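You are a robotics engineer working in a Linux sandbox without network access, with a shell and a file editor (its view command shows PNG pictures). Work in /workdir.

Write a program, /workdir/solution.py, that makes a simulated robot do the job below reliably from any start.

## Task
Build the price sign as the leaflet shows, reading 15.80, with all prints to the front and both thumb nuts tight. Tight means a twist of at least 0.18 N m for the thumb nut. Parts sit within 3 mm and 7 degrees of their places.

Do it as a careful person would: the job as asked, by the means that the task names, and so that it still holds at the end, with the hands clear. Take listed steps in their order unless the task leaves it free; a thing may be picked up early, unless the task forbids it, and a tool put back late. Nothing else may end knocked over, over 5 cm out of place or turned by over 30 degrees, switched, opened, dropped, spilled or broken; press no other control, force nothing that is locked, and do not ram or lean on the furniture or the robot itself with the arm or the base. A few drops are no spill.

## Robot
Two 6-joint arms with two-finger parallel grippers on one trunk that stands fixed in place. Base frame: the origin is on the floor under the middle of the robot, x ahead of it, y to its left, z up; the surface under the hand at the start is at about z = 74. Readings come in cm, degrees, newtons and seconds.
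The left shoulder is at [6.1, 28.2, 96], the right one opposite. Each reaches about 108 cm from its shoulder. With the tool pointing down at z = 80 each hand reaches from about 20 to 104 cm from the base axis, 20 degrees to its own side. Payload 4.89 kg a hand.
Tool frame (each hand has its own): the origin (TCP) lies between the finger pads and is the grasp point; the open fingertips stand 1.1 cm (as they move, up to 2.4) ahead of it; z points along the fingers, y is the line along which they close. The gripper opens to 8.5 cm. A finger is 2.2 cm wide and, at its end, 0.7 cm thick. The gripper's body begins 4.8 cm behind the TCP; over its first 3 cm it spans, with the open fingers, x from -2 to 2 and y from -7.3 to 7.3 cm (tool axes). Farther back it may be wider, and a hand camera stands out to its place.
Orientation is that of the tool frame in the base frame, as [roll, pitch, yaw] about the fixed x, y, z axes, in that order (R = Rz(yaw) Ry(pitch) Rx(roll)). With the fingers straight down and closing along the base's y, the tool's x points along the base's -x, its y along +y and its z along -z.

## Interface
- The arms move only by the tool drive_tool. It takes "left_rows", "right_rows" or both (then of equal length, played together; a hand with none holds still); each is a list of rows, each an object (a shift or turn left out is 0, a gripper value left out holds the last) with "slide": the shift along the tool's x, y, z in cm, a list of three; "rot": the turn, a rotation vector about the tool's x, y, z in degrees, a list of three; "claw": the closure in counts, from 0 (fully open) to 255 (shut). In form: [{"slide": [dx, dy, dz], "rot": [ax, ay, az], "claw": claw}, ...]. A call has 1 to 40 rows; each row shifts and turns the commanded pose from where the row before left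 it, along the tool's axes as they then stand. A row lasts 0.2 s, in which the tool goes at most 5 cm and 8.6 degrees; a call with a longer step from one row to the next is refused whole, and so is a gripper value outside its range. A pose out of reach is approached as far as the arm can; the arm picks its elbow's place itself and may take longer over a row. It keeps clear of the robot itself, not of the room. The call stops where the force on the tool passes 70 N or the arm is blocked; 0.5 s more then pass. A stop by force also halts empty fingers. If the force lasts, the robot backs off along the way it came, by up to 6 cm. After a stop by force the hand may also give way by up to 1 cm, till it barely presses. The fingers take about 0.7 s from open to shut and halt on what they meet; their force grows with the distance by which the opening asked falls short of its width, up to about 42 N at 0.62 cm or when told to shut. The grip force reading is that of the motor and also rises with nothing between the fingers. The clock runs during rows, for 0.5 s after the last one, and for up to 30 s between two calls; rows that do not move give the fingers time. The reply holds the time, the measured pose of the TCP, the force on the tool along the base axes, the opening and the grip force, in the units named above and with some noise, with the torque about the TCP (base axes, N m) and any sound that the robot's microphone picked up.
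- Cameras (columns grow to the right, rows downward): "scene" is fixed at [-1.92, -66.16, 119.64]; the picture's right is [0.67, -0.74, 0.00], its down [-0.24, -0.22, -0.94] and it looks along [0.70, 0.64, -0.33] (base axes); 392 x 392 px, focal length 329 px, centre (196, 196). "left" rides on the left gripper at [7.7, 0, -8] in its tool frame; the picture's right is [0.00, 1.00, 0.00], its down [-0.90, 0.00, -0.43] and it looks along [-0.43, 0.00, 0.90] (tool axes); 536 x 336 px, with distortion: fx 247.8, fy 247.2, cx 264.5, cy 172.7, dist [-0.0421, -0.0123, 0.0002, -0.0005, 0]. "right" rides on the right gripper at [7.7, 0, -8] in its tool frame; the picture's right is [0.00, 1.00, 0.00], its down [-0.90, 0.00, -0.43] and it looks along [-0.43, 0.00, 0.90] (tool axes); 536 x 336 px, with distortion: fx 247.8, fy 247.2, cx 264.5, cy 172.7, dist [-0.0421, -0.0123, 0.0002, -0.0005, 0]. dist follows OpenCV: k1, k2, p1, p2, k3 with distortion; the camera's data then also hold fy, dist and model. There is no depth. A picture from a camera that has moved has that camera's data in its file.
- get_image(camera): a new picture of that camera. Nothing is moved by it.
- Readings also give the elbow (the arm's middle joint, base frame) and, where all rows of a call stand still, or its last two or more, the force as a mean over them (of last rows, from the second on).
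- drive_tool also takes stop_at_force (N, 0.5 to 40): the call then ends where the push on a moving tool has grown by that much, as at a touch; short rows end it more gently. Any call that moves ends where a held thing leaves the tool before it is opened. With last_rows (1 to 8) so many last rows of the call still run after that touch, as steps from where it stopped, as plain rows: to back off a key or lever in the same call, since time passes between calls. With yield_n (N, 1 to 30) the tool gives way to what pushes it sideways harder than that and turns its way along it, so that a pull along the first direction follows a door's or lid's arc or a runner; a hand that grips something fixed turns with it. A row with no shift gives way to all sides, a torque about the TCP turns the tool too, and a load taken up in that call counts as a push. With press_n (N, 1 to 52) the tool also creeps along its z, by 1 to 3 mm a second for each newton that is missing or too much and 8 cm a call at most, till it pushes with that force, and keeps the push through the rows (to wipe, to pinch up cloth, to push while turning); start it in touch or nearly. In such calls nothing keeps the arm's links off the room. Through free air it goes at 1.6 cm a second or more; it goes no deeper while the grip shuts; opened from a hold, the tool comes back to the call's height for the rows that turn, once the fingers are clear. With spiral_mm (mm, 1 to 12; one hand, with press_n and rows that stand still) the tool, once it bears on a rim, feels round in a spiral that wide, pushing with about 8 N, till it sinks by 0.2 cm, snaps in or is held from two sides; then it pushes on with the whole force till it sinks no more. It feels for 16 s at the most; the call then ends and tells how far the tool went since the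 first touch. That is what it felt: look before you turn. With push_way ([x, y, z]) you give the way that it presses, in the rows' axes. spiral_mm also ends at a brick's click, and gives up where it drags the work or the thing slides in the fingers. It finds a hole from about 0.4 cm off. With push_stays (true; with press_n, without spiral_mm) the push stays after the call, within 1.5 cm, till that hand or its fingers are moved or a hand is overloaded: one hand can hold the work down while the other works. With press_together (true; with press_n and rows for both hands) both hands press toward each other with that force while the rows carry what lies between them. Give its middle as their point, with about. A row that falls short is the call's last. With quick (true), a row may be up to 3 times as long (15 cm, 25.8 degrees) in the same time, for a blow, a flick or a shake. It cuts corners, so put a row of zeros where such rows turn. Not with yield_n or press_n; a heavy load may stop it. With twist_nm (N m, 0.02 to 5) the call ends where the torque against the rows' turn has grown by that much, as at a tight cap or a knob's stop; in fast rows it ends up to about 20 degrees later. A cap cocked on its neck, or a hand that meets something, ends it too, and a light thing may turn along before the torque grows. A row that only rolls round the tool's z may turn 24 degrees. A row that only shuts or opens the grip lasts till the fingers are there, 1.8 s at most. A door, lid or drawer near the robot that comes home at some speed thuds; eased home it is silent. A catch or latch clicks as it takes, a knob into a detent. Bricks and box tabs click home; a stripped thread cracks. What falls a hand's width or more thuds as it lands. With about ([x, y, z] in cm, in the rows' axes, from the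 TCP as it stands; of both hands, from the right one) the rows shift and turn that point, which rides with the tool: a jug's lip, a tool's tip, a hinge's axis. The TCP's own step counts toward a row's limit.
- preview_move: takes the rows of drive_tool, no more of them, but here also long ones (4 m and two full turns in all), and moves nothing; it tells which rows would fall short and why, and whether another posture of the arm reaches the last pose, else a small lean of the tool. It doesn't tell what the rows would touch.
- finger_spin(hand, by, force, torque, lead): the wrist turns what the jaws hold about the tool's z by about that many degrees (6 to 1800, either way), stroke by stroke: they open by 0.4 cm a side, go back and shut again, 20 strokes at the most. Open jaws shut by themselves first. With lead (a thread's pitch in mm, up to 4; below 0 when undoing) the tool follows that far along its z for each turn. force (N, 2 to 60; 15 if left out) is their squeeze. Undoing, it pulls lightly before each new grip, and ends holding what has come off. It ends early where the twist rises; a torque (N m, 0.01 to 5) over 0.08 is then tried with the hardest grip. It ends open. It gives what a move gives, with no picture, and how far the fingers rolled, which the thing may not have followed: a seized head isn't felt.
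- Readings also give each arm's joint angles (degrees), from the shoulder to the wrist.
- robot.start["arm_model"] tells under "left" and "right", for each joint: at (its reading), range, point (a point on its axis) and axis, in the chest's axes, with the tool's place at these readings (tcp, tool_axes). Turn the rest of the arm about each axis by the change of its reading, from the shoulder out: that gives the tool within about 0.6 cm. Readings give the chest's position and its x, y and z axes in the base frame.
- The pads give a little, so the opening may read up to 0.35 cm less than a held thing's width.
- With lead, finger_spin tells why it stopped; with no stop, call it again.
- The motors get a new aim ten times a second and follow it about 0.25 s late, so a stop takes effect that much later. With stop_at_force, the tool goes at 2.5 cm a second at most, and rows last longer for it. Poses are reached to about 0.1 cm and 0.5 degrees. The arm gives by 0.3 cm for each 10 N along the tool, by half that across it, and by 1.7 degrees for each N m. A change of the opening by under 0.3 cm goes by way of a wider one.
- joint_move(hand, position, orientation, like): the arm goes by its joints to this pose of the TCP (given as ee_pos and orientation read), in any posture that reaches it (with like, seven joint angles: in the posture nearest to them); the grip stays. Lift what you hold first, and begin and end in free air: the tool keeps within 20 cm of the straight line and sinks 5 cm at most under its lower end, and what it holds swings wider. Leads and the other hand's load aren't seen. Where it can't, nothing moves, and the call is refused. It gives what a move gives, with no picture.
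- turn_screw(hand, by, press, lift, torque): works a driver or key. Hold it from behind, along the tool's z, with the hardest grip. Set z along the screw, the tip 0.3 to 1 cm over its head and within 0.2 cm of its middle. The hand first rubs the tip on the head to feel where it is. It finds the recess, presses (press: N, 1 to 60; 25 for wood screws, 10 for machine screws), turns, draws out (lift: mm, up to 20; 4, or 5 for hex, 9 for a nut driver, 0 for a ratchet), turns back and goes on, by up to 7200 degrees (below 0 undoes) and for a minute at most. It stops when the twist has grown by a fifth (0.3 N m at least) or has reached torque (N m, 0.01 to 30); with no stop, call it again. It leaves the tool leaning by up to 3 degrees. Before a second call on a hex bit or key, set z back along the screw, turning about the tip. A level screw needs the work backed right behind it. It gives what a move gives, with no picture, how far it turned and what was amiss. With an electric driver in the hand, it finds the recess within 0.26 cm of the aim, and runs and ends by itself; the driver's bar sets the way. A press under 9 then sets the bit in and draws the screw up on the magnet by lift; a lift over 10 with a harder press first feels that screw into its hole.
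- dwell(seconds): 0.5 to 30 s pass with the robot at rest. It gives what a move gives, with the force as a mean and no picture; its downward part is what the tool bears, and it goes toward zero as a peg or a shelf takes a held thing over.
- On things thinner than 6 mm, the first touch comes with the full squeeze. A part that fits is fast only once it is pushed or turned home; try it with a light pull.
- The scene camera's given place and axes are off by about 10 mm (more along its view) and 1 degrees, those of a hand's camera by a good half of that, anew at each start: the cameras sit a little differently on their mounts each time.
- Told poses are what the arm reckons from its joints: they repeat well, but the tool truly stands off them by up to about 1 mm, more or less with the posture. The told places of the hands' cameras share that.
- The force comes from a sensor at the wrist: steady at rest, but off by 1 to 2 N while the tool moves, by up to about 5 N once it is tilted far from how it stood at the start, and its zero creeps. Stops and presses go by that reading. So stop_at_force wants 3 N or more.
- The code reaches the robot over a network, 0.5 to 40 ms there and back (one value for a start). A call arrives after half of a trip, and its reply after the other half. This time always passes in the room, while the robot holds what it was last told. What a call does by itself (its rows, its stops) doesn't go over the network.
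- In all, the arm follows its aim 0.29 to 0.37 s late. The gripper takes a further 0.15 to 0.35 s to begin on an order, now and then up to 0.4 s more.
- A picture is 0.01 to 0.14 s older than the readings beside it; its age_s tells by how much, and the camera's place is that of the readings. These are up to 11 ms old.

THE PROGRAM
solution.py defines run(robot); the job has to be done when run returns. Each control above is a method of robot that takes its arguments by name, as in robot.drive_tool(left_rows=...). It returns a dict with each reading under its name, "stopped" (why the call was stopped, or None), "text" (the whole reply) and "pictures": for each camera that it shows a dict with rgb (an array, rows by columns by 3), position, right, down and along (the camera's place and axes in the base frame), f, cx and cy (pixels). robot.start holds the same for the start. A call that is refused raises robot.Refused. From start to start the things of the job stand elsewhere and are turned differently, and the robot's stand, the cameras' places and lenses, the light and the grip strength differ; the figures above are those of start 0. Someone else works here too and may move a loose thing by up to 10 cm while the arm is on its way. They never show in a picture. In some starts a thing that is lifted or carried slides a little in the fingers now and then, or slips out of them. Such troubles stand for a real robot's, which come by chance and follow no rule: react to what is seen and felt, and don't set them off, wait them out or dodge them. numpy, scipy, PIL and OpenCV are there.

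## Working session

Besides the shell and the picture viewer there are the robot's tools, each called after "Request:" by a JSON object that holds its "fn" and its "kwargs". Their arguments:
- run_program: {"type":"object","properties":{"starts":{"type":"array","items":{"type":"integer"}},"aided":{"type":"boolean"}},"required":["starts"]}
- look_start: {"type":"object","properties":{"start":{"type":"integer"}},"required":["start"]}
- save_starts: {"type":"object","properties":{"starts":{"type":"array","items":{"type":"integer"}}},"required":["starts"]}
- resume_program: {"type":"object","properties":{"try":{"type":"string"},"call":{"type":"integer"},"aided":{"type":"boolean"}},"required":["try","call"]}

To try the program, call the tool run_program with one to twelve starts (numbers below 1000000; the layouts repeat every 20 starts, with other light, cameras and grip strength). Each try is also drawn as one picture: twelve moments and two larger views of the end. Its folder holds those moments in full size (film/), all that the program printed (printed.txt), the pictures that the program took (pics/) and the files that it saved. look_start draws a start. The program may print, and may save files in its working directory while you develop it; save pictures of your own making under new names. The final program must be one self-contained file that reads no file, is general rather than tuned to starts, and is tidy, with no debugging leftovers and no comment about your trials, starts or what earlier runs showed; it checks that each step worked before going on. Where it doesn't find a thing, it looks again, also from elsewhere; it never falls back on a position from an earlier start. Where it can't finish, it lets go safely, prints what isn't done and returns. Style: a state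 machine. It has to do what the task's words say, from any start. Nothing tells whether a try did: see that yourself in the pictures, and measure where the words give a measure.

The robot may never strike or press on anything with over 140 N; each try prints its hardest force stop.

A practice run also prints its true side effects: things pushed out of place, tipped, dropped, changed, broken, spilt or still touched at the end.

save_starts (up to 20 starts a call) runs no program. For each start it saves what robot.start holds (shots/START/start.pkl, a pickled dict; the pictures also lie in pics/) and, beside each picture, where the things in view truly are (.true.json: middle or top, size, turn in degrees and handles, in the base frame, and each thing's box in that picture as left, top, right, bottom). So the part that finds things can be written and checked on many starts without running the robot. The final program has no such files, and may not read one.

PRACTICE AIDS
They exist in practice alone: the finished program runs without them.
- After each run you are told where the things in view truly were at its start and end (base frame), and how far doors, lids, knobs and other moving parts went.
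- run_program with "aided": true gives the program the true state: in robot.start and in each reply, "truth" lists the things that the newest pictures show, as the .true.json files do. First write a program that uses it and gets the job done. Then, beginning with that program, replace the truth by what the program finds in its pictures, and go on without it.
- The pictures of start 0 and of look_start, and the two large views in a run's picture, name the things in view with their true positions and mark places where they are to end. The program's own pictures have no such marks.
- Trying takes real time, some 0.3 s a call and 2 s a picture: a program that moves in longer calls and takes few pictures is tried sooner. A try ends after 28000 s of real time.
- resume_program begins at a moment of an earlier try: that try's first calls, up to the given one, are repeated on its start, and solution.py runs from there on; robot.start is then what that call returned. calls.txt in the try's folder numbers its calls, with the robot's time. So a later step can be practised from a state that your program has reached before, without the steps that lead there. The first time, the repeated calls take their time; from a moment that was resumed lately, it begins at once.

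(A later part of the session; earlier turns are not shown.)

```bash
cd /workdir; cat src/m_job.py
```

```text
# ---------------------------------------------------------------- the job

class Handling:
    """How a kind of part is handled. grip: height of the grasp point over its foot; width: its size between
    the fingers; seat: height of its place over the table. Over that place, it first meets the sign at entry,
    and has gone in once it is below slack. beside: the way to a bare spot as high as the place."""

    def __init__(self, grip, width, seat, entry, slack, beside=None):
        self.grip, self.width, self.seat, self.entry, self.slack, self.beside = grip, width, seat, entry, slack, beside
        self.hover = max(entry, PLATE + TILE_HEIGHT - seat) + SAG + 1.7


HANDLING = {'tile': Handling(7.0, 0.8, PLATE, 1.2, 0.6, (0, 2.2)), 'post': Handling(14.5, 2.0, PLATE, 2.8, 1.8, (0, 3)),
            'bar': Handling(2.6, 1.8, 8.8, 11.2, 3.0), 'board': Handling(7.2, 0.4, 10.2, 9.8, 3.0),
            'rail': Handling(2.55, 2.4, 17.6, 2.4, 1.5), 'nut': Handling(2.7, 2.56, 18.8, 1.2, 0.85, (3, 0)),
            'star': Handling(8.0, 0.4, 18.8, 1.4, 0.65, (3.5, 0))}
STEPS = [(name, x) for name, x in POCKETS.items()] + \
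        [('post', -POST_X), ('post', POST_X), ('bar', 0), ('board', 0), ('rail', 0),
         ('nut', -POST_X), ('nut', POST_X), ('star', 0)]
HOMES = {'left': planar(31, 38, 112, 0) @ DOWN, 'right': planar(33, -48, 112, 0) @ DOWN}
SURVEY = {'left': ((43, 29, 12), (72, 29, 0), (56, 6, 12)), 'right': ((43, -33, 12), (72, -31, 0), (71, -6, 0))}
NUDGES = ((0, 0), (0, 0.14), (0, -0.14), (0.17, 0), (-0.17, 0))
POSE_DOUBT = spread(0.03, 0.03, 0.03, 0.06, 0.06, 0.06)
MOUNT_DOUBT = spread(0.6, 0.6, 0.6, 1.5, 1.5, 1.5)
GROOVED = ('bar', 'board')
SLOT_STEPS = step_grid((1.5, 31), STILL, STILL, STILL, STILL, STILL)
SEAT_STEPS = step_grid(STILL, STILL, (1.4, 15), (6, 7), (4, 5), STILL)
MOST_SETBACKS = 12
MOST_PINCHES = 12
MOST_DOUBTS = 4
NUT_TWIST = 0.26


class Grip:
    """A way to hold a part: the arm, the tool's pose in the part's frame, and the turn of the part in its seat."""

    def __init__(self, arm, flip, lean, height, seat_yaw):
        self.arm, self.seat_yaw, self.key = arm, seat_yaw, (arm.side, flip, lean, seat_yaw)
        self.hold = planar(0, 0, height, flip) @ turn('y', lean) @ DOWN
        self.room, self.score = -99.0, -99.0


class Job:
    """A state machine: each state is a method that returns the name of the next."""

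    def __init__(self, robot):
        self.robot, self.scene = robot, Scene()
        self.arms = {side: Arm(robot, side) for side in ('left', 'right')}
        self.state, self.arm = 'survey', self.arms['right']
        self.floor = TABLE_HEIGHT + 26
        self.base, self.calibrated, self.overview, self.rounds = None, False, [], 0
        self.unread, self.lost, self.resume = [], None, None
        self.doubts, self.unconfirmed = 0, []
        self.step, self.setbacks, self.failed_grips = 0, 0, []
        self.part, self.grip, self.side_view = None, None, None
        self.leads, self.false_leads, self.oriented = [], [], False
        self.pinch, self.pinched, self.giver = None, [], None

    def advance(self):
        try:
            self.state = getattr(self, self.state)()
        except (Trouble, self.robot.Refused) as trouble:
            self.state = self.setback(trouble)

    def setback(self, trouble):
        """The state in which to go on after something went wrong."""
        self.count(trouble)
        if self.state == 'give_up':
            return 'end'
        if self.setbacks > MOST_SETBACKS:
            return 'give_up'
        if self.arm.lost_load:
            return 'recover'
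        if self.arm.load is not None:
            return 'set_down' if self.pinch else 'put_back'
        return 'withdraw' if self.part else 'search' if self.lost else 'read' if self.unread else 'survey'

    def count(self, trouble):
        say(f'{self.state}: {trouble}')
        note('SETBACK', self.state, trouble)
        self.setbacks += 1

    # ------------------------------------------------------------ helpers

    @property
    def how(self):
        return HANDLING[self.part.kind]

    def obstacles(self, arm, *skip):
        idle = [Body([box('unknown', (-5, 10.5), both(16), (-40, 2.5))], home)
                for side, home in HOMES.items() if side != arm.side]
        return Obstacles([t for t in self.scene.things if t not in skip] + self.scene.walls() + idle, self.floor)

    def use(self, arm):
        """Send the other arm home and go on with this one."""
        other = self.arm
        if other is not arm and gap(other.pose, HOMES[other.side])[0] > 3:
            other.travel(HOMES[other.side], self.obstacles(other))
        self.arm = arm

    def peek(self, target, yaw, distances, leans, turns=(0,)):
        """A picture of the target from the first viewpoint that the arm can get to; None if there is none."""
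        arm, obstacles = self.arm, self.obstacles(self.arm)
        inward = -np.sign(HOMES[arm.side][1, 3])
        choices = [(i + 1.5 * j + abs(more) / 15 + aside / 5, distance, lean, more, aside)
                   for i, distance in enumerate(distances) for j, lean in enumerate(leans)
                   for more in turns for aside in (0, 5, 10)]
        for _, distance, lean, more, aside in sorted(choices):
            path = arm.route(shift(y=inward * aside) @ arm.facing(target, yaw + more, distance, lean), obstacles)
            if path is not None:
                arm.follow(path)
                arm.insist(arm.stopped in (None, FELL_SHORT))
                return arm.look()
        return None

    def study(self, *viewpoints):
        view = self.peek(*viewpoints)
        if view is None:
            raise Trouble(f'the {self.arm.side} arm has no free way to a viewpoint')
        return view

    def wide_views(self, spot):
        views = [self.peek((spot[0] + dx, spot[1] + dy, TABLE_HEIGHT), yaw, (38, 43, 34, 49, 54), (lean, lean - 12),
                           (0, 20, -20)) for dx, dy, yaw, lean in ((-3, -9, -10, 0), (3, 9, 10, 15))]
        return [v for v in views if v is not None]

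    def look_over(self):
        """Pictures of the whole table from both hands; each round takes them from elsewhere."""
        back, yaw = ((0, 0), (5, 20), (3, -20))[self.rounds % 3]
        self.rounds, self.overview = self.rounds + 1, []
        for side, spots in SURVEY.items():
            self.use(self.arms[side])
            arm, views = self.arm, []
            for x, y, lean in spots:
                path = arm.route(planar(x - back, y, 109, yaw) @ turn('y', lean) @ DOWN, self.obstacles(arm))
                if path is not None:
                    arm.follow(path)
                    arm.insist(arm.stopped in (None, FELL_SHORT))
                views.append(arm.look())
            if not arm.camera.balanced:
                arm.camera.balance(views, PALETTE[TABLE] / table_colour(views))
            self.overview += views

    def seek(self, thing, then):
        if thing is self.part and (thing.astray or thing.kind not in PATCHES):
            thing.astray = True
            raise Trouble(f'the {thing.name} is not where it was')
        self.count(f'the {thing.name} is not where it was')
        self.lost, self.resume = thing, then
        return 'search' if self.setbacks <= MOST_SETBACKS else 'give_up'

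    def seat(self, yaw, dx=0.0, dy=0.0):
        return self.base.pose @ planar(STEPS[self.step][1] + dx, dy, self.how.seat, yaw)

    def over(self, place, height):
        """The tool's pose that has the held part at that height over a place."""
        return shift(z=height) @ place @ inv(self.arm.load.pose)

    def lower(self, place, entry):
        """Feel the held part down to a place, slowly from over the entry on; gives the height at which it stops.
        Between the posts it stops just short, for a push would spread them."""
        arm, foot = self.arm, self.arm.load.pose[:3, 3]
        start = self.over(place, entry + SAG)
        if start[2, 3] > arm.aim[2, 3]:
            arm.rise(start[2, 3] - arm.aim[2, 3], 0.7)
        arm.insist(arm.slide(start, 1.0, stop_at_force=8))
        arm.settle(start, foot, 0.05)
        pressed = self.part.kind not in GROOVED or place[2, 3] < TABLE_HEIGHT + RACK_RIM
        if arm.feel(shift(z=-entry - SAG + (-0.8 if pressed else 0.25)) @ arm.aim) and pressed:
            raise Trouble(f'nothing bears the {self.part.name}')
        note('stopped', str(arm.stopped)[:20], arm.force, arm.torque, brief(inv(place) @ arm.pose @ arm.load.pose))
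        return apply(arm.pose, foot)[2] - place[2, 3]

    def gauge(self):
        """Touch the held part down beside its place to learn how far it has slid in the fingers."""
        dx, dy = self.how.beside
        slid = self.lower(self.seat(self.grip.seat_yaw, -dx if STEPS[self.step][1] > 0 else dx, dy), self.how.entry)
        self.arm.load.pose = self.arm.load.pose @ shift(z=-slid)
        note('SLID', slid)
        return slid

    def let_go(self, pose, carrier):
        """Open the fingers, at first only so far that they catch the part if it rocks, and rise."""
        part, arm, width = self.part, self.arm, self.arm.held_width
        part.pose, part.carrier, arm.load = pose, carrier, None
        self.scene.things.append(part)
        arm.open(width + 0.35, wait=4)
        arm.open(width + (PINCH_GAP if self.pinch else 1.4))
        if self.pinch or lean_of(arm.pose) > 30:
            arm.back_off(6.0)
        elif part.kind != 'nut' or carrier is not self.base:
            arm.rise(part.height - self.how.grip + 5.0)

    def grips(self, arm):
        """The ways for the arm to hold the part, best first."""
        part, how, options = self.part, self.how, []
        obstacles = self.obstacles(arm, part)
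        seat_yaws = {'post': (180 * (STEPS[self.step][1] > 0),), 'bar': (0, 180), 'rail': (0, 180), 'nut': (0, 180)}

        def ease(T, rise, wanted):
            there = arm.reach(T)
            if there is None or arm.reach(shift(z=rise) @ T) is None:
                return -99.0, -99.0
            joints = there[0]
            room = arm.room([T], obstacles, joints, opening=how.width + 1.4)[0]
            return room, min(room, wanted) - 0.002 * abs(joints[5]) - 0.01 * max(0, 60 - joints[2])

        flips = (180, 0, 90, 270, 45, 135, 225, 315) if part.kind == 'nut' else (180, 0)
        leans = (0,) if part.kind in ('bar', 'rail', 'nut') else (0, -8, 8, -15, 15, -22, 22)
        for flip, lean, yaw in product(flips, leans, seat_yaws.get(part.kind, (0,))):
            grip = Grip(arm, flip, lean, how.grip, yaw - flip * (part.kind == 'nut'))
            (here, first), (there, second) = (ease(part.pose @ grip.hold, 8, 1.8),
                                              ease(self.seat(grip.seat_yaw) @ grip.hold, how.hover + 2, 1.0))
            grip.room = min(here, there)
            grip.score = first + second - 0.03 * abs(lean) - 1.5 * self.failed_grips.count(grip.key)
            options.append(grip)
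        return sorted(options, key=lambda grip: -grip.score)

    def best_arm(self):
        def fitness(arm):
            across = max(0.0, -np.sign(HOMES[arm.side][1, 3]) * self.part.pose[1, 3])
            return self.grips(arm)[0].score - 0.04 * across + 0.1 * (arm is self.arm)

        return max(self.arms.values(), key=fitness)

    def near_seat(self, reach):
        return np.linalg.norm(self.part.pose[:2, 3] - self.seat(0)[:2, 3]) < reach

    # ------------------------------------------------------------ states: getting to know the table

    def survey(self):
        scene = self.scene
        self.look_over()
        scene.front_edge, scene.left_edge = table_edges(self.overview)
        if self.calibrated:
            return 'inventory'
        scene.things = []
        for kind in ('base', 'leaflet'):
            scene.discover(kind, scene.map(self.overview), 0.8)
        if not scene.every('base'):
            raise Trouble('the base was not found')
        self.base = scene.every('base')[0]
        Fit(self.overview, {self.base: ON_TABLE}, mount=MOUNT_DOUBT / 2)
        scene.discover('post rack', scene.map(self.overview), 0.8)
        note('edge', scene.front_edge, scene.left_edge, *[f'{t.kind[:5]} {max(m[0] for m in t.matches):.2f}' for t in scene.things if not t.carrier])
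        return 'calibrate'

    def calibrate(self):
        """Learn how each camera sits on its hand, from close pictures of the base."""
        scene, base, views = self.scene, self.base, []
        self.floor = TABLE_HEIGHT + (10 if scene.every('post rack') and scene.every('leaflet') else 20)
        for arm in sorted(self.arms.values(), key=lambda arm: arm is not self.arm):
            self.use(arm)
            for yaw, lean in ((-80, 15), (0, -12), (0, 25), (80, 15)):
                views.append(self.peek(apply(base.pose, (0, 0, 2)), yaw, (24, 28, 32, 37), (lean, lean - 10)))
        views = [v for v in views if v is not None]
        mounts = [arm.camera.mount for arm in self.arms.values()]
        Fit(views, {base: ON_TABLE}, scene.around(base), mount=MOUNT_DOUBT, reaches=(16, 10, 6, 3), spacing=7)
        fit = Fit(views, {base: spread(1, 1, 0.1, 0.05, 0.05, 2)}, scene.around(base), mount=MOUNT_DOUBT,
                  slip=POSE_DOUBT, reaches=(3, 2))
        note('base', brief(base.pose), *[fit.support(base, v) for v in views])
        good = [v.camera for v in views if fit.support(base, v) > 0.6]
        if any(good.count(arm.camera) < 3 for arm in self.arms.values()):
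            for arm, mount in zip(self.arms.values(), mounts):
                arm.camera.mount = mount
            raise Trouble('the close pictures of the base do not agree')
        self.calibrated = True
        return 'inventory'

    def inventory(self):
        scene = self.scene
        scene.things, strictness = [self.base], max(0.7, 1 - 0.1 * self.setbacks)
        scene.discover('leaflet', scene.map(self.overview))
        area = scene.map(self.overview)
        for kind in scene.missing():
            scene.discover(kind, area, strictness)
        note('found', scene.missing(), *[f'{t.kind[:5]} {max(m[0] for m in t.matches):.2f}' for t in scene.things[1:] if not t.carrier])
        check(self, 'inventory')
        if set(scene.missing()) - ({'leaflet'} if self.setbacks > 1 else set()):
            raise Trouble('not found: ' + ', '.join(scene.missing()))
        self.floor = TABLE_HEIGHT
        self.unread = [t for kind in ('tile rack', 'star rack', 'board rack') for t in scene.every(kind)]
        return 'read'

    def read(self):
        """Read the prints in one rack, which also tells which side is the front."""
        scene, rack = self.scene, self.unread[0]
        self.use(self.arms['left' if rack.pose[1, 3] > 0 else 'right'])
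        yaw = yaw_of(rack.pose) + 90 + (0, 12, -12)[self.setbacks % 3]
        view = self.study(apply(rack.pose, (0, 0, 4)), yaw, (24, 28), (-22, -12, 0), (0, 15, -15, 30, -30))
        support = scene.refine(rack, [view], 1.6)
        if support < SURE:
            return self.seek(rack, 'read')
        parts = scene.riders(rack)
        names = [read_front(view, part) for part in parts]
        note('read', rack.kind, support, names)
        if not any(names):
            scene.move(rack, rack.pose @ turn('z', 180))
        if not all(names):
            raise Trouble(f'the prints in the {rack.name} were not read')
        for part, name in zip(parts, names):
            part.label(name)
            part.print = print_on(view, part)
        self.unread.pop(0)
        absent = {name for name, _ in STEPS} - {t.name for t in scene.things}
        if absent and not self.unread:
            self.unread = scene.every('tile rack')
            raise Trouble('no tile reads ' + ', '.join(sorted(absent)))
        if self.unread:
            return 'read'
        self.setbacks = 0
        return 'choose'

    def search(self):
        """Find a thing that has been moved: from above its old place, else from all over the table."""
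        scene, thing = self.scene, self.lost
        x, y = thing.pose[:2, 3]
        yaws = (0,) if thing.kind == 'nut' else yaw_of(thing.pose) + np.arange(-75, 76, 3)
        views = self.wide_views((x, y))
        found = bool(views) and scene.locate(thing, Map(views, (x - 32, x + 32), (y - 32, y + 32)), yaws, 0.9, 13.0)
        note('search', thing.kind, found, [(round(m[0], 2), brief(m[2])[[0, 1, 5]]) for m in thing.matches], error(self, thing))
        if not found and self.arm.load is None:
            self.look_over()
            found = scene.locate(thing, scene.map(self.overview), yaws, 0.85)
        if not found:
            self.resume = 'read' if self.unread else 'choose'
            if thing is self.part:
                thing.astray, self.lost = True, None
            raise Trouble(f'the {thing.name} was not found')
        self.lost = None
        return self.resume

    # ------------------------------------------------------------ states: one part after the other

    def choose(self):
        if self.step == len(STEPS):
            return 'finish'
        if self.lost is not None:
            return 'search'
        name, x = STEPS[self.step]
        if self.part is None:
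            spot = apply(self.base.pose, (x, 0, 0))
            waiting = [t for t in self.scene.things if t.name == name and not t.placed]
            self.part = min(waiting, key=lambda t: np.linalg.norm(t.pose[:3, 3] - spot))
        if self.giver is not None:
            return 'hand_over'
        if self.part.astray:
            return 'recover'
        self.use(self.best_arm())
        return 'find'

    def find(self):
        """Look at the part from the side."""
        part = self.part
        yaw = 0 if part.root.kind == 'nut' else wrap(yaw_of(part.root.pose) + 90, 180)
        self.side_view = self.study(apply(part.pose, (0, 0, 0.6 * part.height)), yaw, (20, 24, 28, 34), (0, -10),
                                    (0, 25, -25, 50, -50))
        support = self.scene.refine(part.root, [self.side_view], 1.2)
        note('found', self.arm.side, support, error(self, part))
        return 'approach' if support > SURE else self.seek(part.root, 'choose')

    def approach(self):
        """Bring the open fingers over the part, and measure it from there."""
        scene, part, arm, how = self.scene, self.part, self.arm, self.how
        arm.open(how.width + 2.4)
        rise = part.height - how.grip + (7.5 if part.kind in ('bar', 'rail') else 4.0)
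        for self.grip in self.grips(arm)[:6]:
            path = arm.route(shift(z=rise) @ part.pose @ self.grip.hold, self.obstacles(arm))
            if path is not None and self.grip.room > 0.1:
                break
            self.failed_grips.append(self.grip.key)
        else:
            part.astray |= self.setbacks > 1
            raise Trouble(f'the {arm.side} hand has no free way to the {part.name}')
        arm.insist(arm.follow(path))
        view = arm.look()
        check(self, 'above')
        body, views = scene.whole(part.root), [self.side_view, view]
        fit = Fit(views, {body: spread(1, 1, 0.05, 0.1, 0.1, 3)}, scene.around(part.root), slip=POSE_DOUBT,
                  reaches=(5, 3, 2.5))
        supports = [fit.support(body, v) for v in views]
        if min(supports) < 0.35:
            note('above', *supports)
            return self.seek(part.root, 'choose')
        told = view.tool @ inv(view.slip) @ inv(view.tool) @ body.pose
        scene.move(part.root, planar(*told[:3, 3], yaw_of(told)))
        note('above', self.grip.key, self.grip.room, *supports, error(self, part))
        if part.carrier not in (None, self.base):
            scene.align(views, part.carrier)
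            support, miss = scene.measure(part, views, SLOT_STEPS, spread(0.5, 0.03, 0.03, 0.1, 0.1, 0.3))
            note('own', support, brief(miss))
            if support < 0.3 and self.setbacks:
                part.astray = True
                return self.seek(part, 'choose')
            if abs(miss[0, 3]) > 0.25 and part.kind != 'post':
                part.pose = part.pose @ shift(miss[0, 3])
        if part.kind == 'nut' and part.carrier is self.base:
            return 'tighten'
        angle = groove_turn(views, part) if part.kind == 'post' else 0
        if angle:
            part.pose = part.pose @ turn('z', angle)
            self.count('the groove of the post faces another way')
            return 'approach' if self.setbacks <= MOST_SETBACKS else 'give_up'
        return 'grasp'

    def grasp(self):
        part, arm, how = self.part, self.arm, self.how
        goal = planar(*part.pose[:3, 3], yaw_of(part.pose)) @ self.grip.hold
        arm.open(how.width + 1.4)
        arm.insist(arm.slide(shift(z=1.5) @ goal, 1.0, stop_at_force=8) and arm.feel(goal, 8, 0.3))
        arm.settle(goal, within=0.08)
        arm.shut()
        if not how.width - 0.3 < arm.opening < how.width + 0.3:
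            raise Trouble(f'the fingers did not close on the {part.name}')
        note('gripped', arm.opening, arm.squeeze, arm.force)
        if part.home is None and not part.astray:
            part.home = part.carrier, inv(part.root.pose) @ part.pose if part.carrier else part.pose
        part.astray = False
        self.scene.things.remove(part)
        arm.load = Body(part.solids, frame((inv(arm.pose) @ part.pose)[:3, 3] * (1, 0, 1), self.grip.hold[:3, :3].T))
        arm.held_width = how.width
        depth = how.entry + 1.5 if self.near_seat(1.5) else 4.0 if part.kind == 'post' else 3.0
        arm.insist(arm.slide(shift(z=depth) @ arm.aim, 0.5, stop_at_force=12))
        look(self, 'lifted')
        return 'carry'

    def carry(self):
        """Bring the part over its place and see that the base is still there; a broad part would hide it."""
        arm, obstacles = self.arm, self.obstacles(self.arm)
        near = np.sign(apply(inv(self.base.pose), arm.chain.points[0])[1])
        for aside in (7 * near, -7 * near, 0) if self.part.kind in ('bar', 'rail') else (0,):
            path = arm.route(self.over(self.seat(self.grip.seat_yaw, 0, aside), self.how.hover), obstacles)
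            if path is not None:
                break
        else:
            raise Trouble(f'the {arm.side} arm has no free way to the sign')
        arm.insist(arm.follow(path))
        found = self.scene.confirm(self.base, arm.look())
        check(self, 'carried')
        note('base', float(found), error(self, self.base))
        if not found:
            return self.seek(self.base, 'carry')
        if aside:
            arm.insist(arm.slide(self.over(self.seat(self.grip.seat_yaw), self.how.hover), 2.0))
        return 'insert'

    def insert(self):
        """Feel the part down into its place. If it stops early, see whether it only hangs lower in the fingers;
        if it caught on something, try a little to each side."""
        part, how = self.part, self.how
        for nudge in NUDGES[:3 if part.kind in GROOVED else None]:
            height = self.lower(self.seat(self.grip.seat_yaw, *nudge), how.entry)
            if height > how.slack and how.beside and height - self.gauge() < how.slack:
                height = self.lower(self.seat(self.grip.seat_yaw, *nudge), how.entry)
            look(self, 'inserted')
            if height < how.slack:
                self.let_go(self.seat(self.grip.seat_yaw), self.base)
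                return 'tighten' if part.kind == 'nut' else 'verify'
        raise Trouble(f'the {part.name} does not go in')

    def tighten(self):
        """Spin the nut down, then make sure by a slow turn that it holds the twist."""
        arm, how = self.arm, self.how
        goal = shift(z=0.5) @ self.part.pose @ self.grip.hold
        arm.open(how.width + 1.4)
        arm.insist(arm.feel(goal, 12, 0.3))
        arm.settle(goal, within=0.06)
        for calls in range(7):
            arm.read(self.robot.finger_spin(hand=arm.side, by=1800, force=15, torque=0.35, lead=1.0))
            arm.aim = arm.pose
            note('spin', arm.text.split('\n')[-3:], brief(arm.pose))
            if arm.stopped or calls > 1:
                arm.shut()
                if arm.opening < how.width - 0.5:
                    raise Trouble('the nut is not on its stud')
                before = heading(arm.pose)
                arm.follow(between(arm.aim, arm.aim @ turn('z', 30), 30), twist_nm=NUT_TWIST)
                tight = 'torque grew' in (arm.stopped or '')
                note('check', arm.opening, str(arm.stopped)[:150], before - heading(arm.pose))
                arm.open(how.width + 1.4)
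                if tight:
                    arm.rise(4.0)
                    return 'verify'
        raise Trouble('the nut does not get tight')

    def verify(self):
        """Measure from above and from the side how the part sits in the sign."""
        scene, part = self.scene, self.part
        views, yaw = [self.arm.look()], wrap(yaw_of(self.base.pose) + 90, 180)
        views.append(self.peek(apply(part.pose, (0, 0, 0.5 * part.height)), yaw, (24, 28, 33), (-22, -10),
                               (0, 20, -20, 40, -40)))
        views = [v for v in views if v is not None]
        check(self, 'verify')
        scene.align(views, self.base)
        share, miss = scene.measure(part, views, SEAT_STEPS, spread(0.15, 0.1, 0.5, 2, 1.5, 1))
        middle = np.array([0, 0, part.height / 2])
        offset = np.abs(apply(miss, middle) - middle).max()
        leans = [scene.post_lean(post, views) for post in scene.every('post') if part.kind in GROOVED]
        note('verify', share, brief(miss), np.array(leans), error(self, part))
        if share < 0.35 or offset > 0.25 or gap(miss, np.eye(4))[1] > 6 or np.abs(leans).max(initial=0) > 0.2:
            note('VERIFY FAILED')
            self.doubts += 1
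            if self.doubts <= MOST_DOUBTS:
                part.pose = self.seat(self.grip.seat_yaw, 0.8 * sum(leans))
                part.astray = share < 0.35 or offset > 1.0
                raise Trouble(f'the {part.name} does not sit right')
            self.unconfirmed.append(part.name)
        part.placed, self.part = True, None
        self.step, self.setbacks, self.doubts = self.step + 1, 0, 0
        self.failed_grips, self.false_leads, self.pinched = [], [], []
        return 'choose'

    # ------------------------------------------------------------ states: putting things right

    def withdraw(self):
        """Open the empty fingers and rise, to begin the step anew."""
        arm = self.arm
        if self.grip is not None:
            self.failed_grips.append(self.grip.key)
        arm.open(max(arm.opening + 0.6, self.how.width + 1.4))
        arm.rise(np.clip(TABLE_HEIGHT + 32 - arm.aim[2, 3], 0, 7))
        return 'choose'

    def put_back(self):
        """Set the part down, so that it can be measured and taken afresh."""
        scene, part, arm = self.scene, self.part, self.arm
        if self.setbacks > 2:
            self.failed_grips.append(self.grip.key)
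        arm.rise(np.clip(TABLE_HEIGHT + 36 - arm.aim[2, 3], 0, 3), 0.7)
        if part.kind == 'post' or part.home is None:
            carrier, place = None, scene.free_places(part, shift(z=TABLE_HEIGHT), arm.pose @ arm.load.pose)[0]
        else:
            carrier, place = part.home
        hover = self.how.hover if part.kind == 'tile' else 5.5
        arm.travel(self.over(place if carrier is None else carrier.pose @ place, hover), self.obstacles(arm))
        if carrier is not None:
            scene.confirm(carrier, arm.look())
            place = carrier.pose @ place
        self.lower(place, 0.0 if carrier is None else RACK_RIM - RACK_FLOOR)
        self.let_go(place, carrier)
        return 'choose'
```

```bash
cd /workdir; cat src/n_rescue.py src/p_end.py src/k_pinch.py src/z_dev.py
```

```text
    # ------------------------------------------------------------ states: a part that has fallen

    def recover(self):
        """Look from high up for a part that has slipped out or is not where it should be."""
        scene, arm, part, how = self.scene, self.arm, self.part, self.how
        if arm.load is not None:
            part.pose, arm.load = arm.pose @ arm.load.pose, None
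        if part in scene.things:
            scene.things.remove(part)
        part.carrier, part.astray, self.pinch, self.grip = None, True, None, None
        self.floor = TABLE_HEIGHT + max(12, how.seat + how.entry + part.height + 2)
        arm.slide(shift(z=np.clip(self.floor + 4 - arm.aim[2, 3], 0.5, 10)) @ arm.aim, 1.5, stop_at_force=30)
        arm.open(8.5)
        near = part.middle
        searches = [self.wide_views(near)]
        if self.false_leads:
            self.look_over()
            searches.append(self.overview)
        leads = [lead for views in searches if views for lead in Silhouette(part, views, scene).candidates(near)]
        note('leads', *[np.r_[spot, merit] for spot, merit in leads])

        def promise(lead):
            spot, merit = lead
            followed = sum(np.linalg.norm(spot - old) < 4 for old in self.false_leads)
            return merit - 0.005 * np.linalg.norm(spot[:2] - near[:2]) - 0.15 * followed

        self.leads = [spot for spot, _ in sorted(leads, key=promise, reverse=True)[:2]] + [near]
        return 'examine'

    def examine(self):
        """Follow the next lead, and measure from close by how the part lies."""
        scene, part = self.scene, self.part
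        if not self.leads:
            raise Trouble(f'the {part.name} was not found')
        spot, size = self.leads.pop(0), np.ptp(bounds(part.solids), axis=0).max()
        if abs(spot[1]) > 14:
            self.use(self.arms['left' if spot[1] > 0 else 'right'])
        self.floor = max(TABLE_HEIGHT + 10, spot[2] + min(size / 2, spot[2] - TABLE_HEIGHT) + 3)
        self.arm.open(8.5)
        distances = max(20, 1.2 * size) + np.array([0, 4, 9, 15])
        views = [self.peek(spot, yaw, distances, (0, 12), (0, 25, -25, 50, -50)) for yaw in (-100, 0, 100)]
        views = [v for v in views if v is not None]
        pose, merit = Silhouette(part, views, scene).trace(spot) if len(views) > 1 else (None, 0.0)
        note('merit', len(views), merit)
        if merit < LEAST_MERIT - 0.01 * len(self.false_leads):
            self.false_leads.append(spot)
            return 'examine'
        part.pose = pose
        if part.kind == 'bar' and tilt_of(pose) > 90:
            part.pose = pose @ shift(z=1.4) @ turn('x', 180)
        oriented = part.kind not in PRINTED or orient(part, views)
        if not oriented and abs(pose[2, 1]) < 0.8:
            fronts = [self.peek(part.middle, heading(pose) + more, distances + 4, (-22, -12, 0), (0, 20, -20, 40, -40))
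                      for more in (90, -90)]
            oriented = orient(part, [v for v in fronts if v is not None])
        scene.things.append(part)
        self.floor, self.side_view, self.oriented = TABLE_HEIGHT, views[len(views) // 2], oriented
        traced(self, oriented)
        if part.kind == 'nut' and tilt_of(pose) < 10 and self.near_seat(0.4):
            part.pose, part.carrier, part.astray = self.seat(0), self.base, False
            return 'choose'
        if oriented and tilt_of(part.pose) < 4 and len(self.failed_grips) < 4:
            part.pose = planar(*part.pose[:3, 3], yaw_of(part.pose))
            arm = self.best_arm()
            if self.grips(arm)[0].room > 0.3:
                self.use(arm)
                return 'approach'
        return 'rescue'

    def fits_sign(self, arm, pinch):
        """Whether the arm can put the part in its place while it holds it that way."""
        tool = self.seat(0) @ pinch.hold
        there = arm.reach(tool)
        if there is None or lean_of(tool) > 50 or arm.reach(shift(z=self.how.hover + 2) @ tool) is None:
            return False
        return arm.room([tool], self.obstacles(arm, self.part), there[0], opening=pinch.opening)[0] > 0.5

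    def plan_pinch(self):
        """The best pinch that an arm has a free way to, the arm, and its path to just short of the pinch."""
        scene, part, options = self.scene, self.part, []
        others = [t for t in scene.things if t is not part]
        fine = Obstacles(pieces(others) + scene.walls(), TABLE_HEIGHT)
        for pinch, arm in product(pinches(part, others + scene.walls())[:150], self.arms.values()):
            tool = part.pose @ pinch.hold
            tried = sum(gap(tool, old)[0] < 1.5 and gap(tool, old)[1] < 40 for old in self.pinched)
            across = max(0.0, -np.sign(HOMES[arm.side][1, 3]) * tool[1, 3])
            worth = pinch.merit - 0.4 * tried - 0.01 * across + 0.05 * (arm is self.arm)
            if part.kind not in RESTS:
                worth += 0.6 * (self.oriented and self.fits_sign(arm, pinch)) + 0.5 * leaves_room(part, pinch)
            options.append((worth, pinch, arm, tool))
        for _, pinch, arm, tool in sorted(options, key=lambda option: -option[0]):
            there, start = arm.reach(tool), tool @ shift(z=-6)
            if there is not None and arm.reach(shift(z=6) @ tool) is not None and \
                    arm.room([tool, start], fine, there[0], opening=pinch.opening)[0] > -0.05:
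                path = arm.route(start, self.obstacles(arm))
                if path is not None:
                    return pinch, arm
        return None, self.arm

    def rescue(self):
        """Pinch the part as it lies, and lift it."""
        part = self.part
        if len(self.pinched) >= MOST_PINCHES:
            return 'give_up'
        self.arm.open(4.0)
        pinch, arm = self.plan_pinch()
        if pinch is None:
            return 'nudge'
        self.use(arm)
        tool = part.pose @ pinch.hold
        direct = part.kind not in RESTS and self.oriented and self.fits_sign(arm, pinch)
        self.pinched.append(tool)
        note('pinch', arm.side, pinch.width, pinch.merit, 'lean', lean_of(tool), lean_of(pinch.rest @ pinch.hold), 'rest', tilt_of(pinch.rest), pinch.drop)
        arm.open(pinch.opening)
        arm.travel(tool @ shift(z=-6), self.obstacles(arm))
        arm.insist(arm.slide(tool @ shift(z=-2), 1.0, stop_at_force=8))
        arm.settle(tool @ shift(z=-2), within=0.06)
        if not arm.feel(arm.aim @ shift(z=2)):
            arm.insist(gap(arm.pose, tool)[0] < 0.5)
            arm.back_off(finger_tip(pinch.width) - finger_tip(pinch.opening) + 0.03)
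        arm.shut()
        note('pinched', arm.opening, arm.squeeze, arm.force, brief(inv(tool) @ arm.pose))
        if abs(arm.opening - pinch.width) > 0.4 + 0.05 * pinch.width:
            raise Trouble(f'the fingers did not close on the {part.name}')
        self.scene.things.remove(part)
        self.pinch, arm.held_width = pinch, pinch.width
        arm.load = Body(part.solids, frame((inv(arm.pose) @ part.pose)[:3, 3], pinch.hold[:3, :3].T))
        arm.load.pose[1, 3] = inv(pinch.hold)[1, 3]
        arm.insist(arm.slide(shift(z=5) @ arm.aim, 0.5, stop_at_force=15))
        look(self, 'lifted')
        if direct:
            self.pinch, self.grip, part.astray = None, Grip(arm, 0, 0, 0, 0), False
            return 'carry'
        return 'set_down' if part.kind in RESTS else 'hand_over'

    def set_down(self):
        """Bring the pinched part to its rest at a free place."""
        scene, part, arm, pinch = self.scene, self.part, self.arm, self.pinch
        obstacles = self.obstacles(arm)
        for place in scene.free_places(part, pinch.rest, arm.pose @ arm.load.pose):
            goal = self.over(place, pinch.drop)
            there = arm.reach(goal)
            if there is not None and arm.room([shift(z=2.5) @ goal], obstacles, there[0])[0] > 0.3:
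                path = arm.route(shift(z=4.5) @ goal, obstacles)
                if path is not None:
                    break
        else:
            raise Trouble(f'the {arm.side} arm has no free way to a free place')
        arm.insist(arm.follow(path))
        if arm.slide(shift(z=1.5) @ goal, 0.5, stop_at_force=8):
            arm.settle(shift(z=1.5) @ goal, within=0.2)
            arm.feel(shift(z=-1.5 - 0.6 * (pinch.drop == 0)) @ arm.aim, 5.0)
        note('set', str(arm.stopped)[:20], arm.force, brief(inv(place) @ arm.pose @ arm.load.pose))
        look(self, 'set')
        self.let_go(place, None)
        arm.travel(shift(z=9) @ arm.aim, self.obstacles(arm))
        scene.things.remove(part)
        self.pinch, self.leads = None, [part.middle]
        return 'examine'

    def nudge(self):
        return 'give_up'

    def hand_over(self):
        return 'give_up'

    # ------------------------------------------------------------ states: ending

    def give_up(self):
        if self.arm.lost_load:
            self.arm.load = None
        if self.arm.load is not None:
            self.set_down() if self.pinch else self.put_back()
        elif self.part is not None:
            self.withdraw()
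        return 'finish'

    def finish(self):
        self.state = 'give_up'
        for arm in sorted(self.arms.values(), key=lambda arm: arm is not self.arm):
            if gap(arm.pose, HOMES[arm.side])[0] > 3:
                arm.travel(HOMES[arm.side], self.obstacles(arm))
        return 'end'


# ---------------------------------------------------------------- taking up a part as it lies
# A part is righted in steps, from one rest on the table to the next. A rest is given as a turn from upright;
# from the slanting ones the part tips on by itself.

RESTS = {'tile': (('y', 90), ('x', 90)), 'post': (('x', 90), ('y', 90)), 'nut': (('x', 58), ('x', 90), ('x', 180)),
         'bar': (('x', 42), ('x', 90)), 'rail': (('x', 45), ('x', 90), ('x', 135))}
PINCH_DEPTHS = np.r_[-6, -4.5, -3, -2, -1.5, np.arange(-1, 0.8, 0.07), 0.9, 1.2, 1.6]
PINCH_GAP = 0.9
MOST_LEAN = 63


def finger_balls(opening):
    """The hand as balls, with the very corners of its fingers."""
    tip, y = finger_tip(opening), opening / 2
    corners = [(x, y + out, tip, 0) for x in (-1.1, 0, 1.1) for out in (0, 0.7)]
    corners += [(x, y + 1.35, tip - 0.85, 0) for x in (-0.7, 0.7)]
    return np.vstack([hand_balls(opening), corners, np.multiply(corners, (1, -1, 1, 1))])


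def lowest_point(solids, pose):
    """The height of the lowest point of a part."""
    heights = []
    for s in solids:
        T = pose @ s.pose
        across = np.hypot(*T[2, :2]) * s.half[0] if s.is_round else np.abs(T[2, :2]) @ s.half[:2]
        heights.append(T[2, 3] - across - abs(T[2, 2]) * s.half[2])
    return min(heights)


def lean_of(tool):
    return tilt_of(tool @ DOWN)


def pinch_boxes(part):
    """The boxes across which a part can be pinched, each with the axis along which the fingers close."""
    body = part.solids[0]
    if part.kind == 'nut':
        up = inv(part.pose)[:3, 2]
        first = np.degrees(np.arctan2(up[1], up[0])) + 90
        return [(Solid('black', body.pose @ turn('z', first + more), (1.28, 0.2, 0.46)), 0)
                for more in (range(0, 180, 30) if abs(up[2]) > 0.95 else (0,))]
    boxes = [(body, k) for k in range(3) if body.half[k] < 3.7 and (k < 2 or part.kind not in ('star', 'post'))]
    if part.kind == 'star':
        boxes += [(Solid('red', shift(z=5.2) @ turn('y', angle), (3.43, 0.19, 0.95)), 0) for angle in (-15, 15)]
        boxes += [(Solid('red', shift(z=5.2), (2.4, 0.19, 3.0)), 1)]
    return boxes


def rests(part, solid):
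    """The poses on the table that are no farther from upright than the part is now."""
    turns = [frame(rot=part.pose[:3, :3])]
    if part.kind in RESTS:
        turns = [turn(axis, sign * angle) @ frame(rot=solid.pose[:3, :3].T) for axis, angle in RESTS[part.kind]
                 for sign in (-1, 1) if angle < max(90, tilt_of(part.pose)) + 20] + [np.eye(4)]
    return [shift(z=TABLE_HEIGHT - lowest_point(part.solids, T)) @ T for T in turns]


class Pinch:
    """A way to take a part as it lies: the tool's pose in the part's frame, the width between the fingers, and
    the rest to which it can be brought. It is let go short of that by drop, where the hand can't go lower."""

    def __init__(self, hold, width, rest, drop, merit):
        self.hold, self.width, self.rest, self.drop, self.merit = hold, width, rest, drop, merit
        self.opening = min(width + PINCH_GAP, 8.5)


def approaches(part, solid, k):
    """Poses of the tool that close along the box's axis k, with the fingertips at a spot of its side."""
    T = part.pose @ solid.pose
    across = T[:3, k]
    if abs(across[2]) > 0.75:
        return
    down = (across * across[2] - (0, 0, 1)) / np.hypot(*across[:2])
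    level = frame(rot=np.column_stack([np.cross(across, down), across, down]))
    long, short = sorted({0, 1, 2} - {k}, key=lambda n: -solid.half[n])
    span = max(0.0, solid.half[long] - 1.1)
    ledge = max(0.0, solid.half[short] - 2.0) * np.sign(T[2, short]) * T[:3, short]
    spots = [offset * T[:3, long] for offset in np.linspace(-span, span, 1 + 2 * min(4, int(span + 0.5)))]
    if part.kind == 'nut':
        spots = [offset * level[:3, 0] for offset in (-0.9, -0.45, 0, 0.45, 0.9)]
    for spot, flip, pitch in product(spots, (0, 180), range(-60, 61, 15)):
        yield frame(T[:3, 3] + ledge + spot) @ level @ turn('z', flip) @ turn('y', pitch) @ \
            shift(z=-finger_tip(2 * solid.half[k]))


def pinches(part, others):
    """The ways in which the fingers can get round the part between the other things, best first."""
    near = [b for b in pieces(others) if Obstacles([b], 0).clearance(body_balls(part)) < 22]
    things, table = Obstacles(near, TABLE_HEIGHT), Obstacles([], TABLE_HEIGHT)
    centre, found = np.mean(bounds(part.solids), 0), []
    for solid, k in pinch_boxes(part):
        with_part = Obstacles(near + pieces([Body([solid], part.pose) if part.kind == 'nut' else part]), TABLE_HEIGHT)
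        width, goals = 2 * solid.half[k], rests(part, solid)
        ticks = [np.arange(0.05 - h, h, 0.1) if n != k else [0] for n, h in enumerate(solid.half)]
        side = apply(solid.pose, np.stack(np.meshgrid(*ticks), -1).reshape(-1, 3))
        shut, wide = finger_balls(width), finger_balls(min(width + PINCH_GAP, 8.5))
        for tool in approaches(part, solid, k):
            tools = tool @ step_frames(np.outer(PINCH_DEPTHS, np.eye(6)[2]))
            rooms = np.minimum.accumulate(with_part.clearances(tools, wide))
            free = np.cumprod((rooms > 0.08) & (things.clearances(tools, shut) > 0.04)).sum()
            holds = inv(part.pose) @ tools[:free]
            for rest in goals if free and lean_of(tool) < MOST_LEAN else ():
                drops = np.maximum(0.12 - table.clearances(rest @ holds, np.vstack([shut, wide])), 0)
                slanting = abs(wrap(tilt_of(rest), 90)) > 10 or part.kind not in RESTS
                usable = np.flatnonzero(drops <= (2.5 if slanting else 0.3 * (tilt_of(rest) > 1)))
                if lean_of(rest @ holds[0]) > MOST_LEAN or not len(usable):
                    continue
                n = usable[-1]
                x, _, z = apply(inv(holds[n]), side).T
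                touching = side[(np.abs(x) < 1.1) & (np.abs(z - finger_tip(width) + 1.85) < 1.85)]
                if len(touching) > 15:
                    firmness = min(len(touching), 80) / 80 - 0.04 * np.linalg.norm(touching.mean(0) - centre)
                    strain = 0.004 * (lean_of(tool) + lean_of(rest @ holds[n])) + 0.2 * drops[n] + 0.03 * width
                    merit = firmness + min(rooms[n], 0.3) - strain - tilt_of(rest) / 45
                    found.append(Pinch(holds[n], width, rest, drops[n], merit))
    return sorted(found, key=lambda pinch: -pinch.merit)


def leaves_room(part, pinch):
    """Whether a second hand could take the part by its top while it is pinched."""
    hand = Obstacles(pieces([Body(hand_solids(pinch.opening), pinch.hold)]), -99)
    return hand.clearances(np.array([planar(0, 0, part.height, yaw) @ DOWN for yaw in (0, 180)]), hand_balls(2.0)).max() > 0.5


# ======================= development harness (never part of the final program)
import pickle, time, traceback, os


class Tap:
    def __init__(self, robot, calls=0):
        self._r, self.calls, self.log, self.start = robot, calls, [], robot.start
        self.Refused, self.truth, self.clock, self.label = robot.Refused, {}, 0.0, ''
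        self.note(robot.start)

    def note(self, reply):
        for t in reply.get('truth') or []:
            if isinstance(t, dict):
                self.truth.setdefault(t['name'], [])
        seen = {}
        tr = reply.get('truth')
        if isinstance(tr, dict):
            tr = tr.get('things', [])
        for t in tr or []:
            seen.setdefault(t['name'], []).append(t)
        self.seen = seen or getattr(self, 'seen', {})
        self.clock = reply.get('clock', self.clock)

    def __getattr__(self, name):
        def call(**k):
            self.calls += 1
            t = time.time()
            r = getattr(self._r, name)(**k)
            self.note(r)
            extra = [x for x in r['text'].split('\n') if not x.startswith(('left', 'right', 'chest', 'clock', 'stopped', 'taken', 'fingers', 'strokes'))]
            if extra and name != 'get_image': note('HEARD', self.calls, extra); print('HEARD', self.calls, self.label, extra)
            self.log.append((self.calls, name, self.label, k, {a: b for a, b in r.items() if a != 'pictures'}, time.time() - t))
            return r
        return call


def dump(job, tap, name):
    class P(pickle.Pickler):
        def persistent_id(self, o):
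            if o is tap: return 'robot'
            if isinstance(o, type) and globals().get(o.__name__) is o and o.__module__ == Tap.__module__: return o.__name__
            if isinstance(o, np.ndarray) and o.ndim == 3 and o.shape[0] == 336: return 'image'
    with open(name, 'wb') as f: P(f).dump(job)


def undump(name, tap):
    class U(pickle.Unpickler):
        def persistent_load(self, p):
            return tap if p == 'robot' else np.zeros((336, 536, 3), np.float32) if p == 'image' else globals()[p]
    with open(name, 'rb') as f: return U(f).load()


NOTES = None


def note(*words):
    print('   ', *[np.round(w, 2) if isinstance(w, (float, np.ndarray)) else (w[0], round(w[1], 2)) if isinstance(w, tuple) and len(w) == 2 else w for w in words], flush=True, file=NOTES)


def brief(T):
    return np.round(np.r_[T[:3, 3], Rotation.from_matrix(T[:3, :3]).as_euler('xyz', degrees=True)], 2)


TRUE_NAMES = {'number one tile': '1', 'number five tile': '5', 'decimal point tile': '.', 'number eight tile': '8',
              'number zero tile': '0', 'unit tile': 'unit', 'number six tile': '6', 'number three tile': '3',
              'grooved post': 'post', 'middle bar': 'bar', 'name board': 'board', 'top rail': 'rail',
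              'thumb nut': 'nut', 'offer star': 'star', 'sign base': 'base', 'near tile holder': 'tile rack', 'far tile holder': 'tile rack',
              'post holder': 'post rack', 'star holder': 'star rack', 'name board holder': 'board rack'}
TRUE_HEIGHT = {'post': 18.4, 'bar': 1.4, 'board': 7.2, 'rail': 2.6, 'nut': 1.6, 'star': 8.8, 'base': 4.4, 'tile': 7.0, 'post rack': 3.0}


def true_pose(t):
    return planar(t['centre'][0], t['centre'][1], t['foot_top_z'][0], t['yaw'])


def where(job, thing):
    return job.arm.pose @ job.arm.load.pose if thing not in job.scene.things and job.arm.load is not None else thing.pose


def truth_of(job, thing):
    T = where(job, thing)
    c = apply(T, (0, 0, TRUE_HEIGHT.get(thing.kind, 2.0) / 2))
    found = [t for n, ts in job.robot.seen.items() if TRUE_NAMES.get(n) == thing.name for t in ts]
    if not found: return None
    t = min(found, key=lambda t: np.linalg.norm(np.array(t['centre']) - c))
    twins = [o for o in job.scene.things if o.name == thing.name and o is not thing]
    if any(np.linalg.norm(o.pose[:2, 3] - t['centre'][:2]) < 1.5 for o in twins): return None
    return t, (np.array(t['centre']) - c) @ T[:3, :3], 0 if thing.kind == 'nut' else wrap(t['yaw'] - yaw_of(T), 180 if thing.kind in ('bar', 'rail') or 'rack' in thing.kind else 360)


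def error(job, thing):
    r = truth_of(job, thing)
    return 'err ?' if r is None else f'err {r[1][0]:.2f} {r[1][1]:.2f} {r[1][2]:.2f} yaw {r[2]:.1f} tilt {r[0]["tilt"]}'


def look(job, where):
    if job.robot.seen and LOOK:
        job.arm.look(); check(job, where)


LOOK = True


def check(job, where):
    """compare all with the truth"""
    held = job.part if job.arm.load is not None else None
    for thing in job.scene.things + ([held] if held else []):
        r = truth_of(job, thing)
        if r is None or thing.astray: continue
        t, d, dy = r
        odd = np.linalg.norm(d) > (0.24 if thing is held else 0.35 if thing.placed else 0.7) or abs(dy) > 4 or t['tilt'] > (1 if thing is held else 4)
        key = np.round(d * 3).tolist() if thing is held else t['centre']
        if odd and getattr(thing, 'told', None) != key:
            thing.told = key
            line = f'EVENT {job.robot.calls} {job.robot.label} {where}: {thing.name} {"held" if thing is held else ""} {error(job, thing)} {t["foot_top_z"]} open {job.arm.opening}'
            note(line); print(line)


def traced(job, oriented):
    t = truth_of(job, job.part)
    line = f'TRACED {job.robot.calls} {job.part.name} at {np.round(job.part.middle, 1)} tilt {tilt_of(job.part.pose):.0f} {oriented}'
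    if t: line += f' err {np.round(np.array(t[0]["centre"]) - job.part.middle, 2)} tilt {t[0]["tilt"]}'
    note(line); print(line)


def run(robot):
    np.set_printoptions(precision=2, suppress=True, linewidth=200)
    global NOTES
    NOTES = open('notes.txt', 'w')
    t0 = time.time()
    if RESUME:
        tap = Tap(robot, int(RESUME.split('_')[-1][:-4]))
        job = undump('/workdir/runs/' + RESUME, tap)
    else:
        tap = Tap(robot)
        job = Job(tap)
    try:
        while job.state != 'end':
            tap.label = f'{job.state} {getattr(job.part, "name", "")}'
            dump(job, tap, f'state_{job.state}_{tap.calls}.pkl') if job.state in DUMP else None
            print(f'[{tap.calls}] {tap.clock:.0f}s {tap.label}', flush=True, file=NOTES)
            if STOP and STOP(job): break
            job.advance()
    except Exception:
        traceback.print_exc(file=NOTES); NOTES.flush(); print('CRASH', tap.label, traceback.format_exc().strip().split('\n')[-1])
    pickle.dump(tap.log, open('log.pkl', 'wb'))
    dump(job, tap, f'state_last_{tap.calls}.pkl')
    print('step', job.step, 'calls', tap.calls, 'pictures', sum(l[1] == 'get_image' for l in tap.log), 'real', round(time.time() - t0), 'own', round(time.time() - t0 - sum(l[-1] for l in tap.log)), 'clock', tap.clock)
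```

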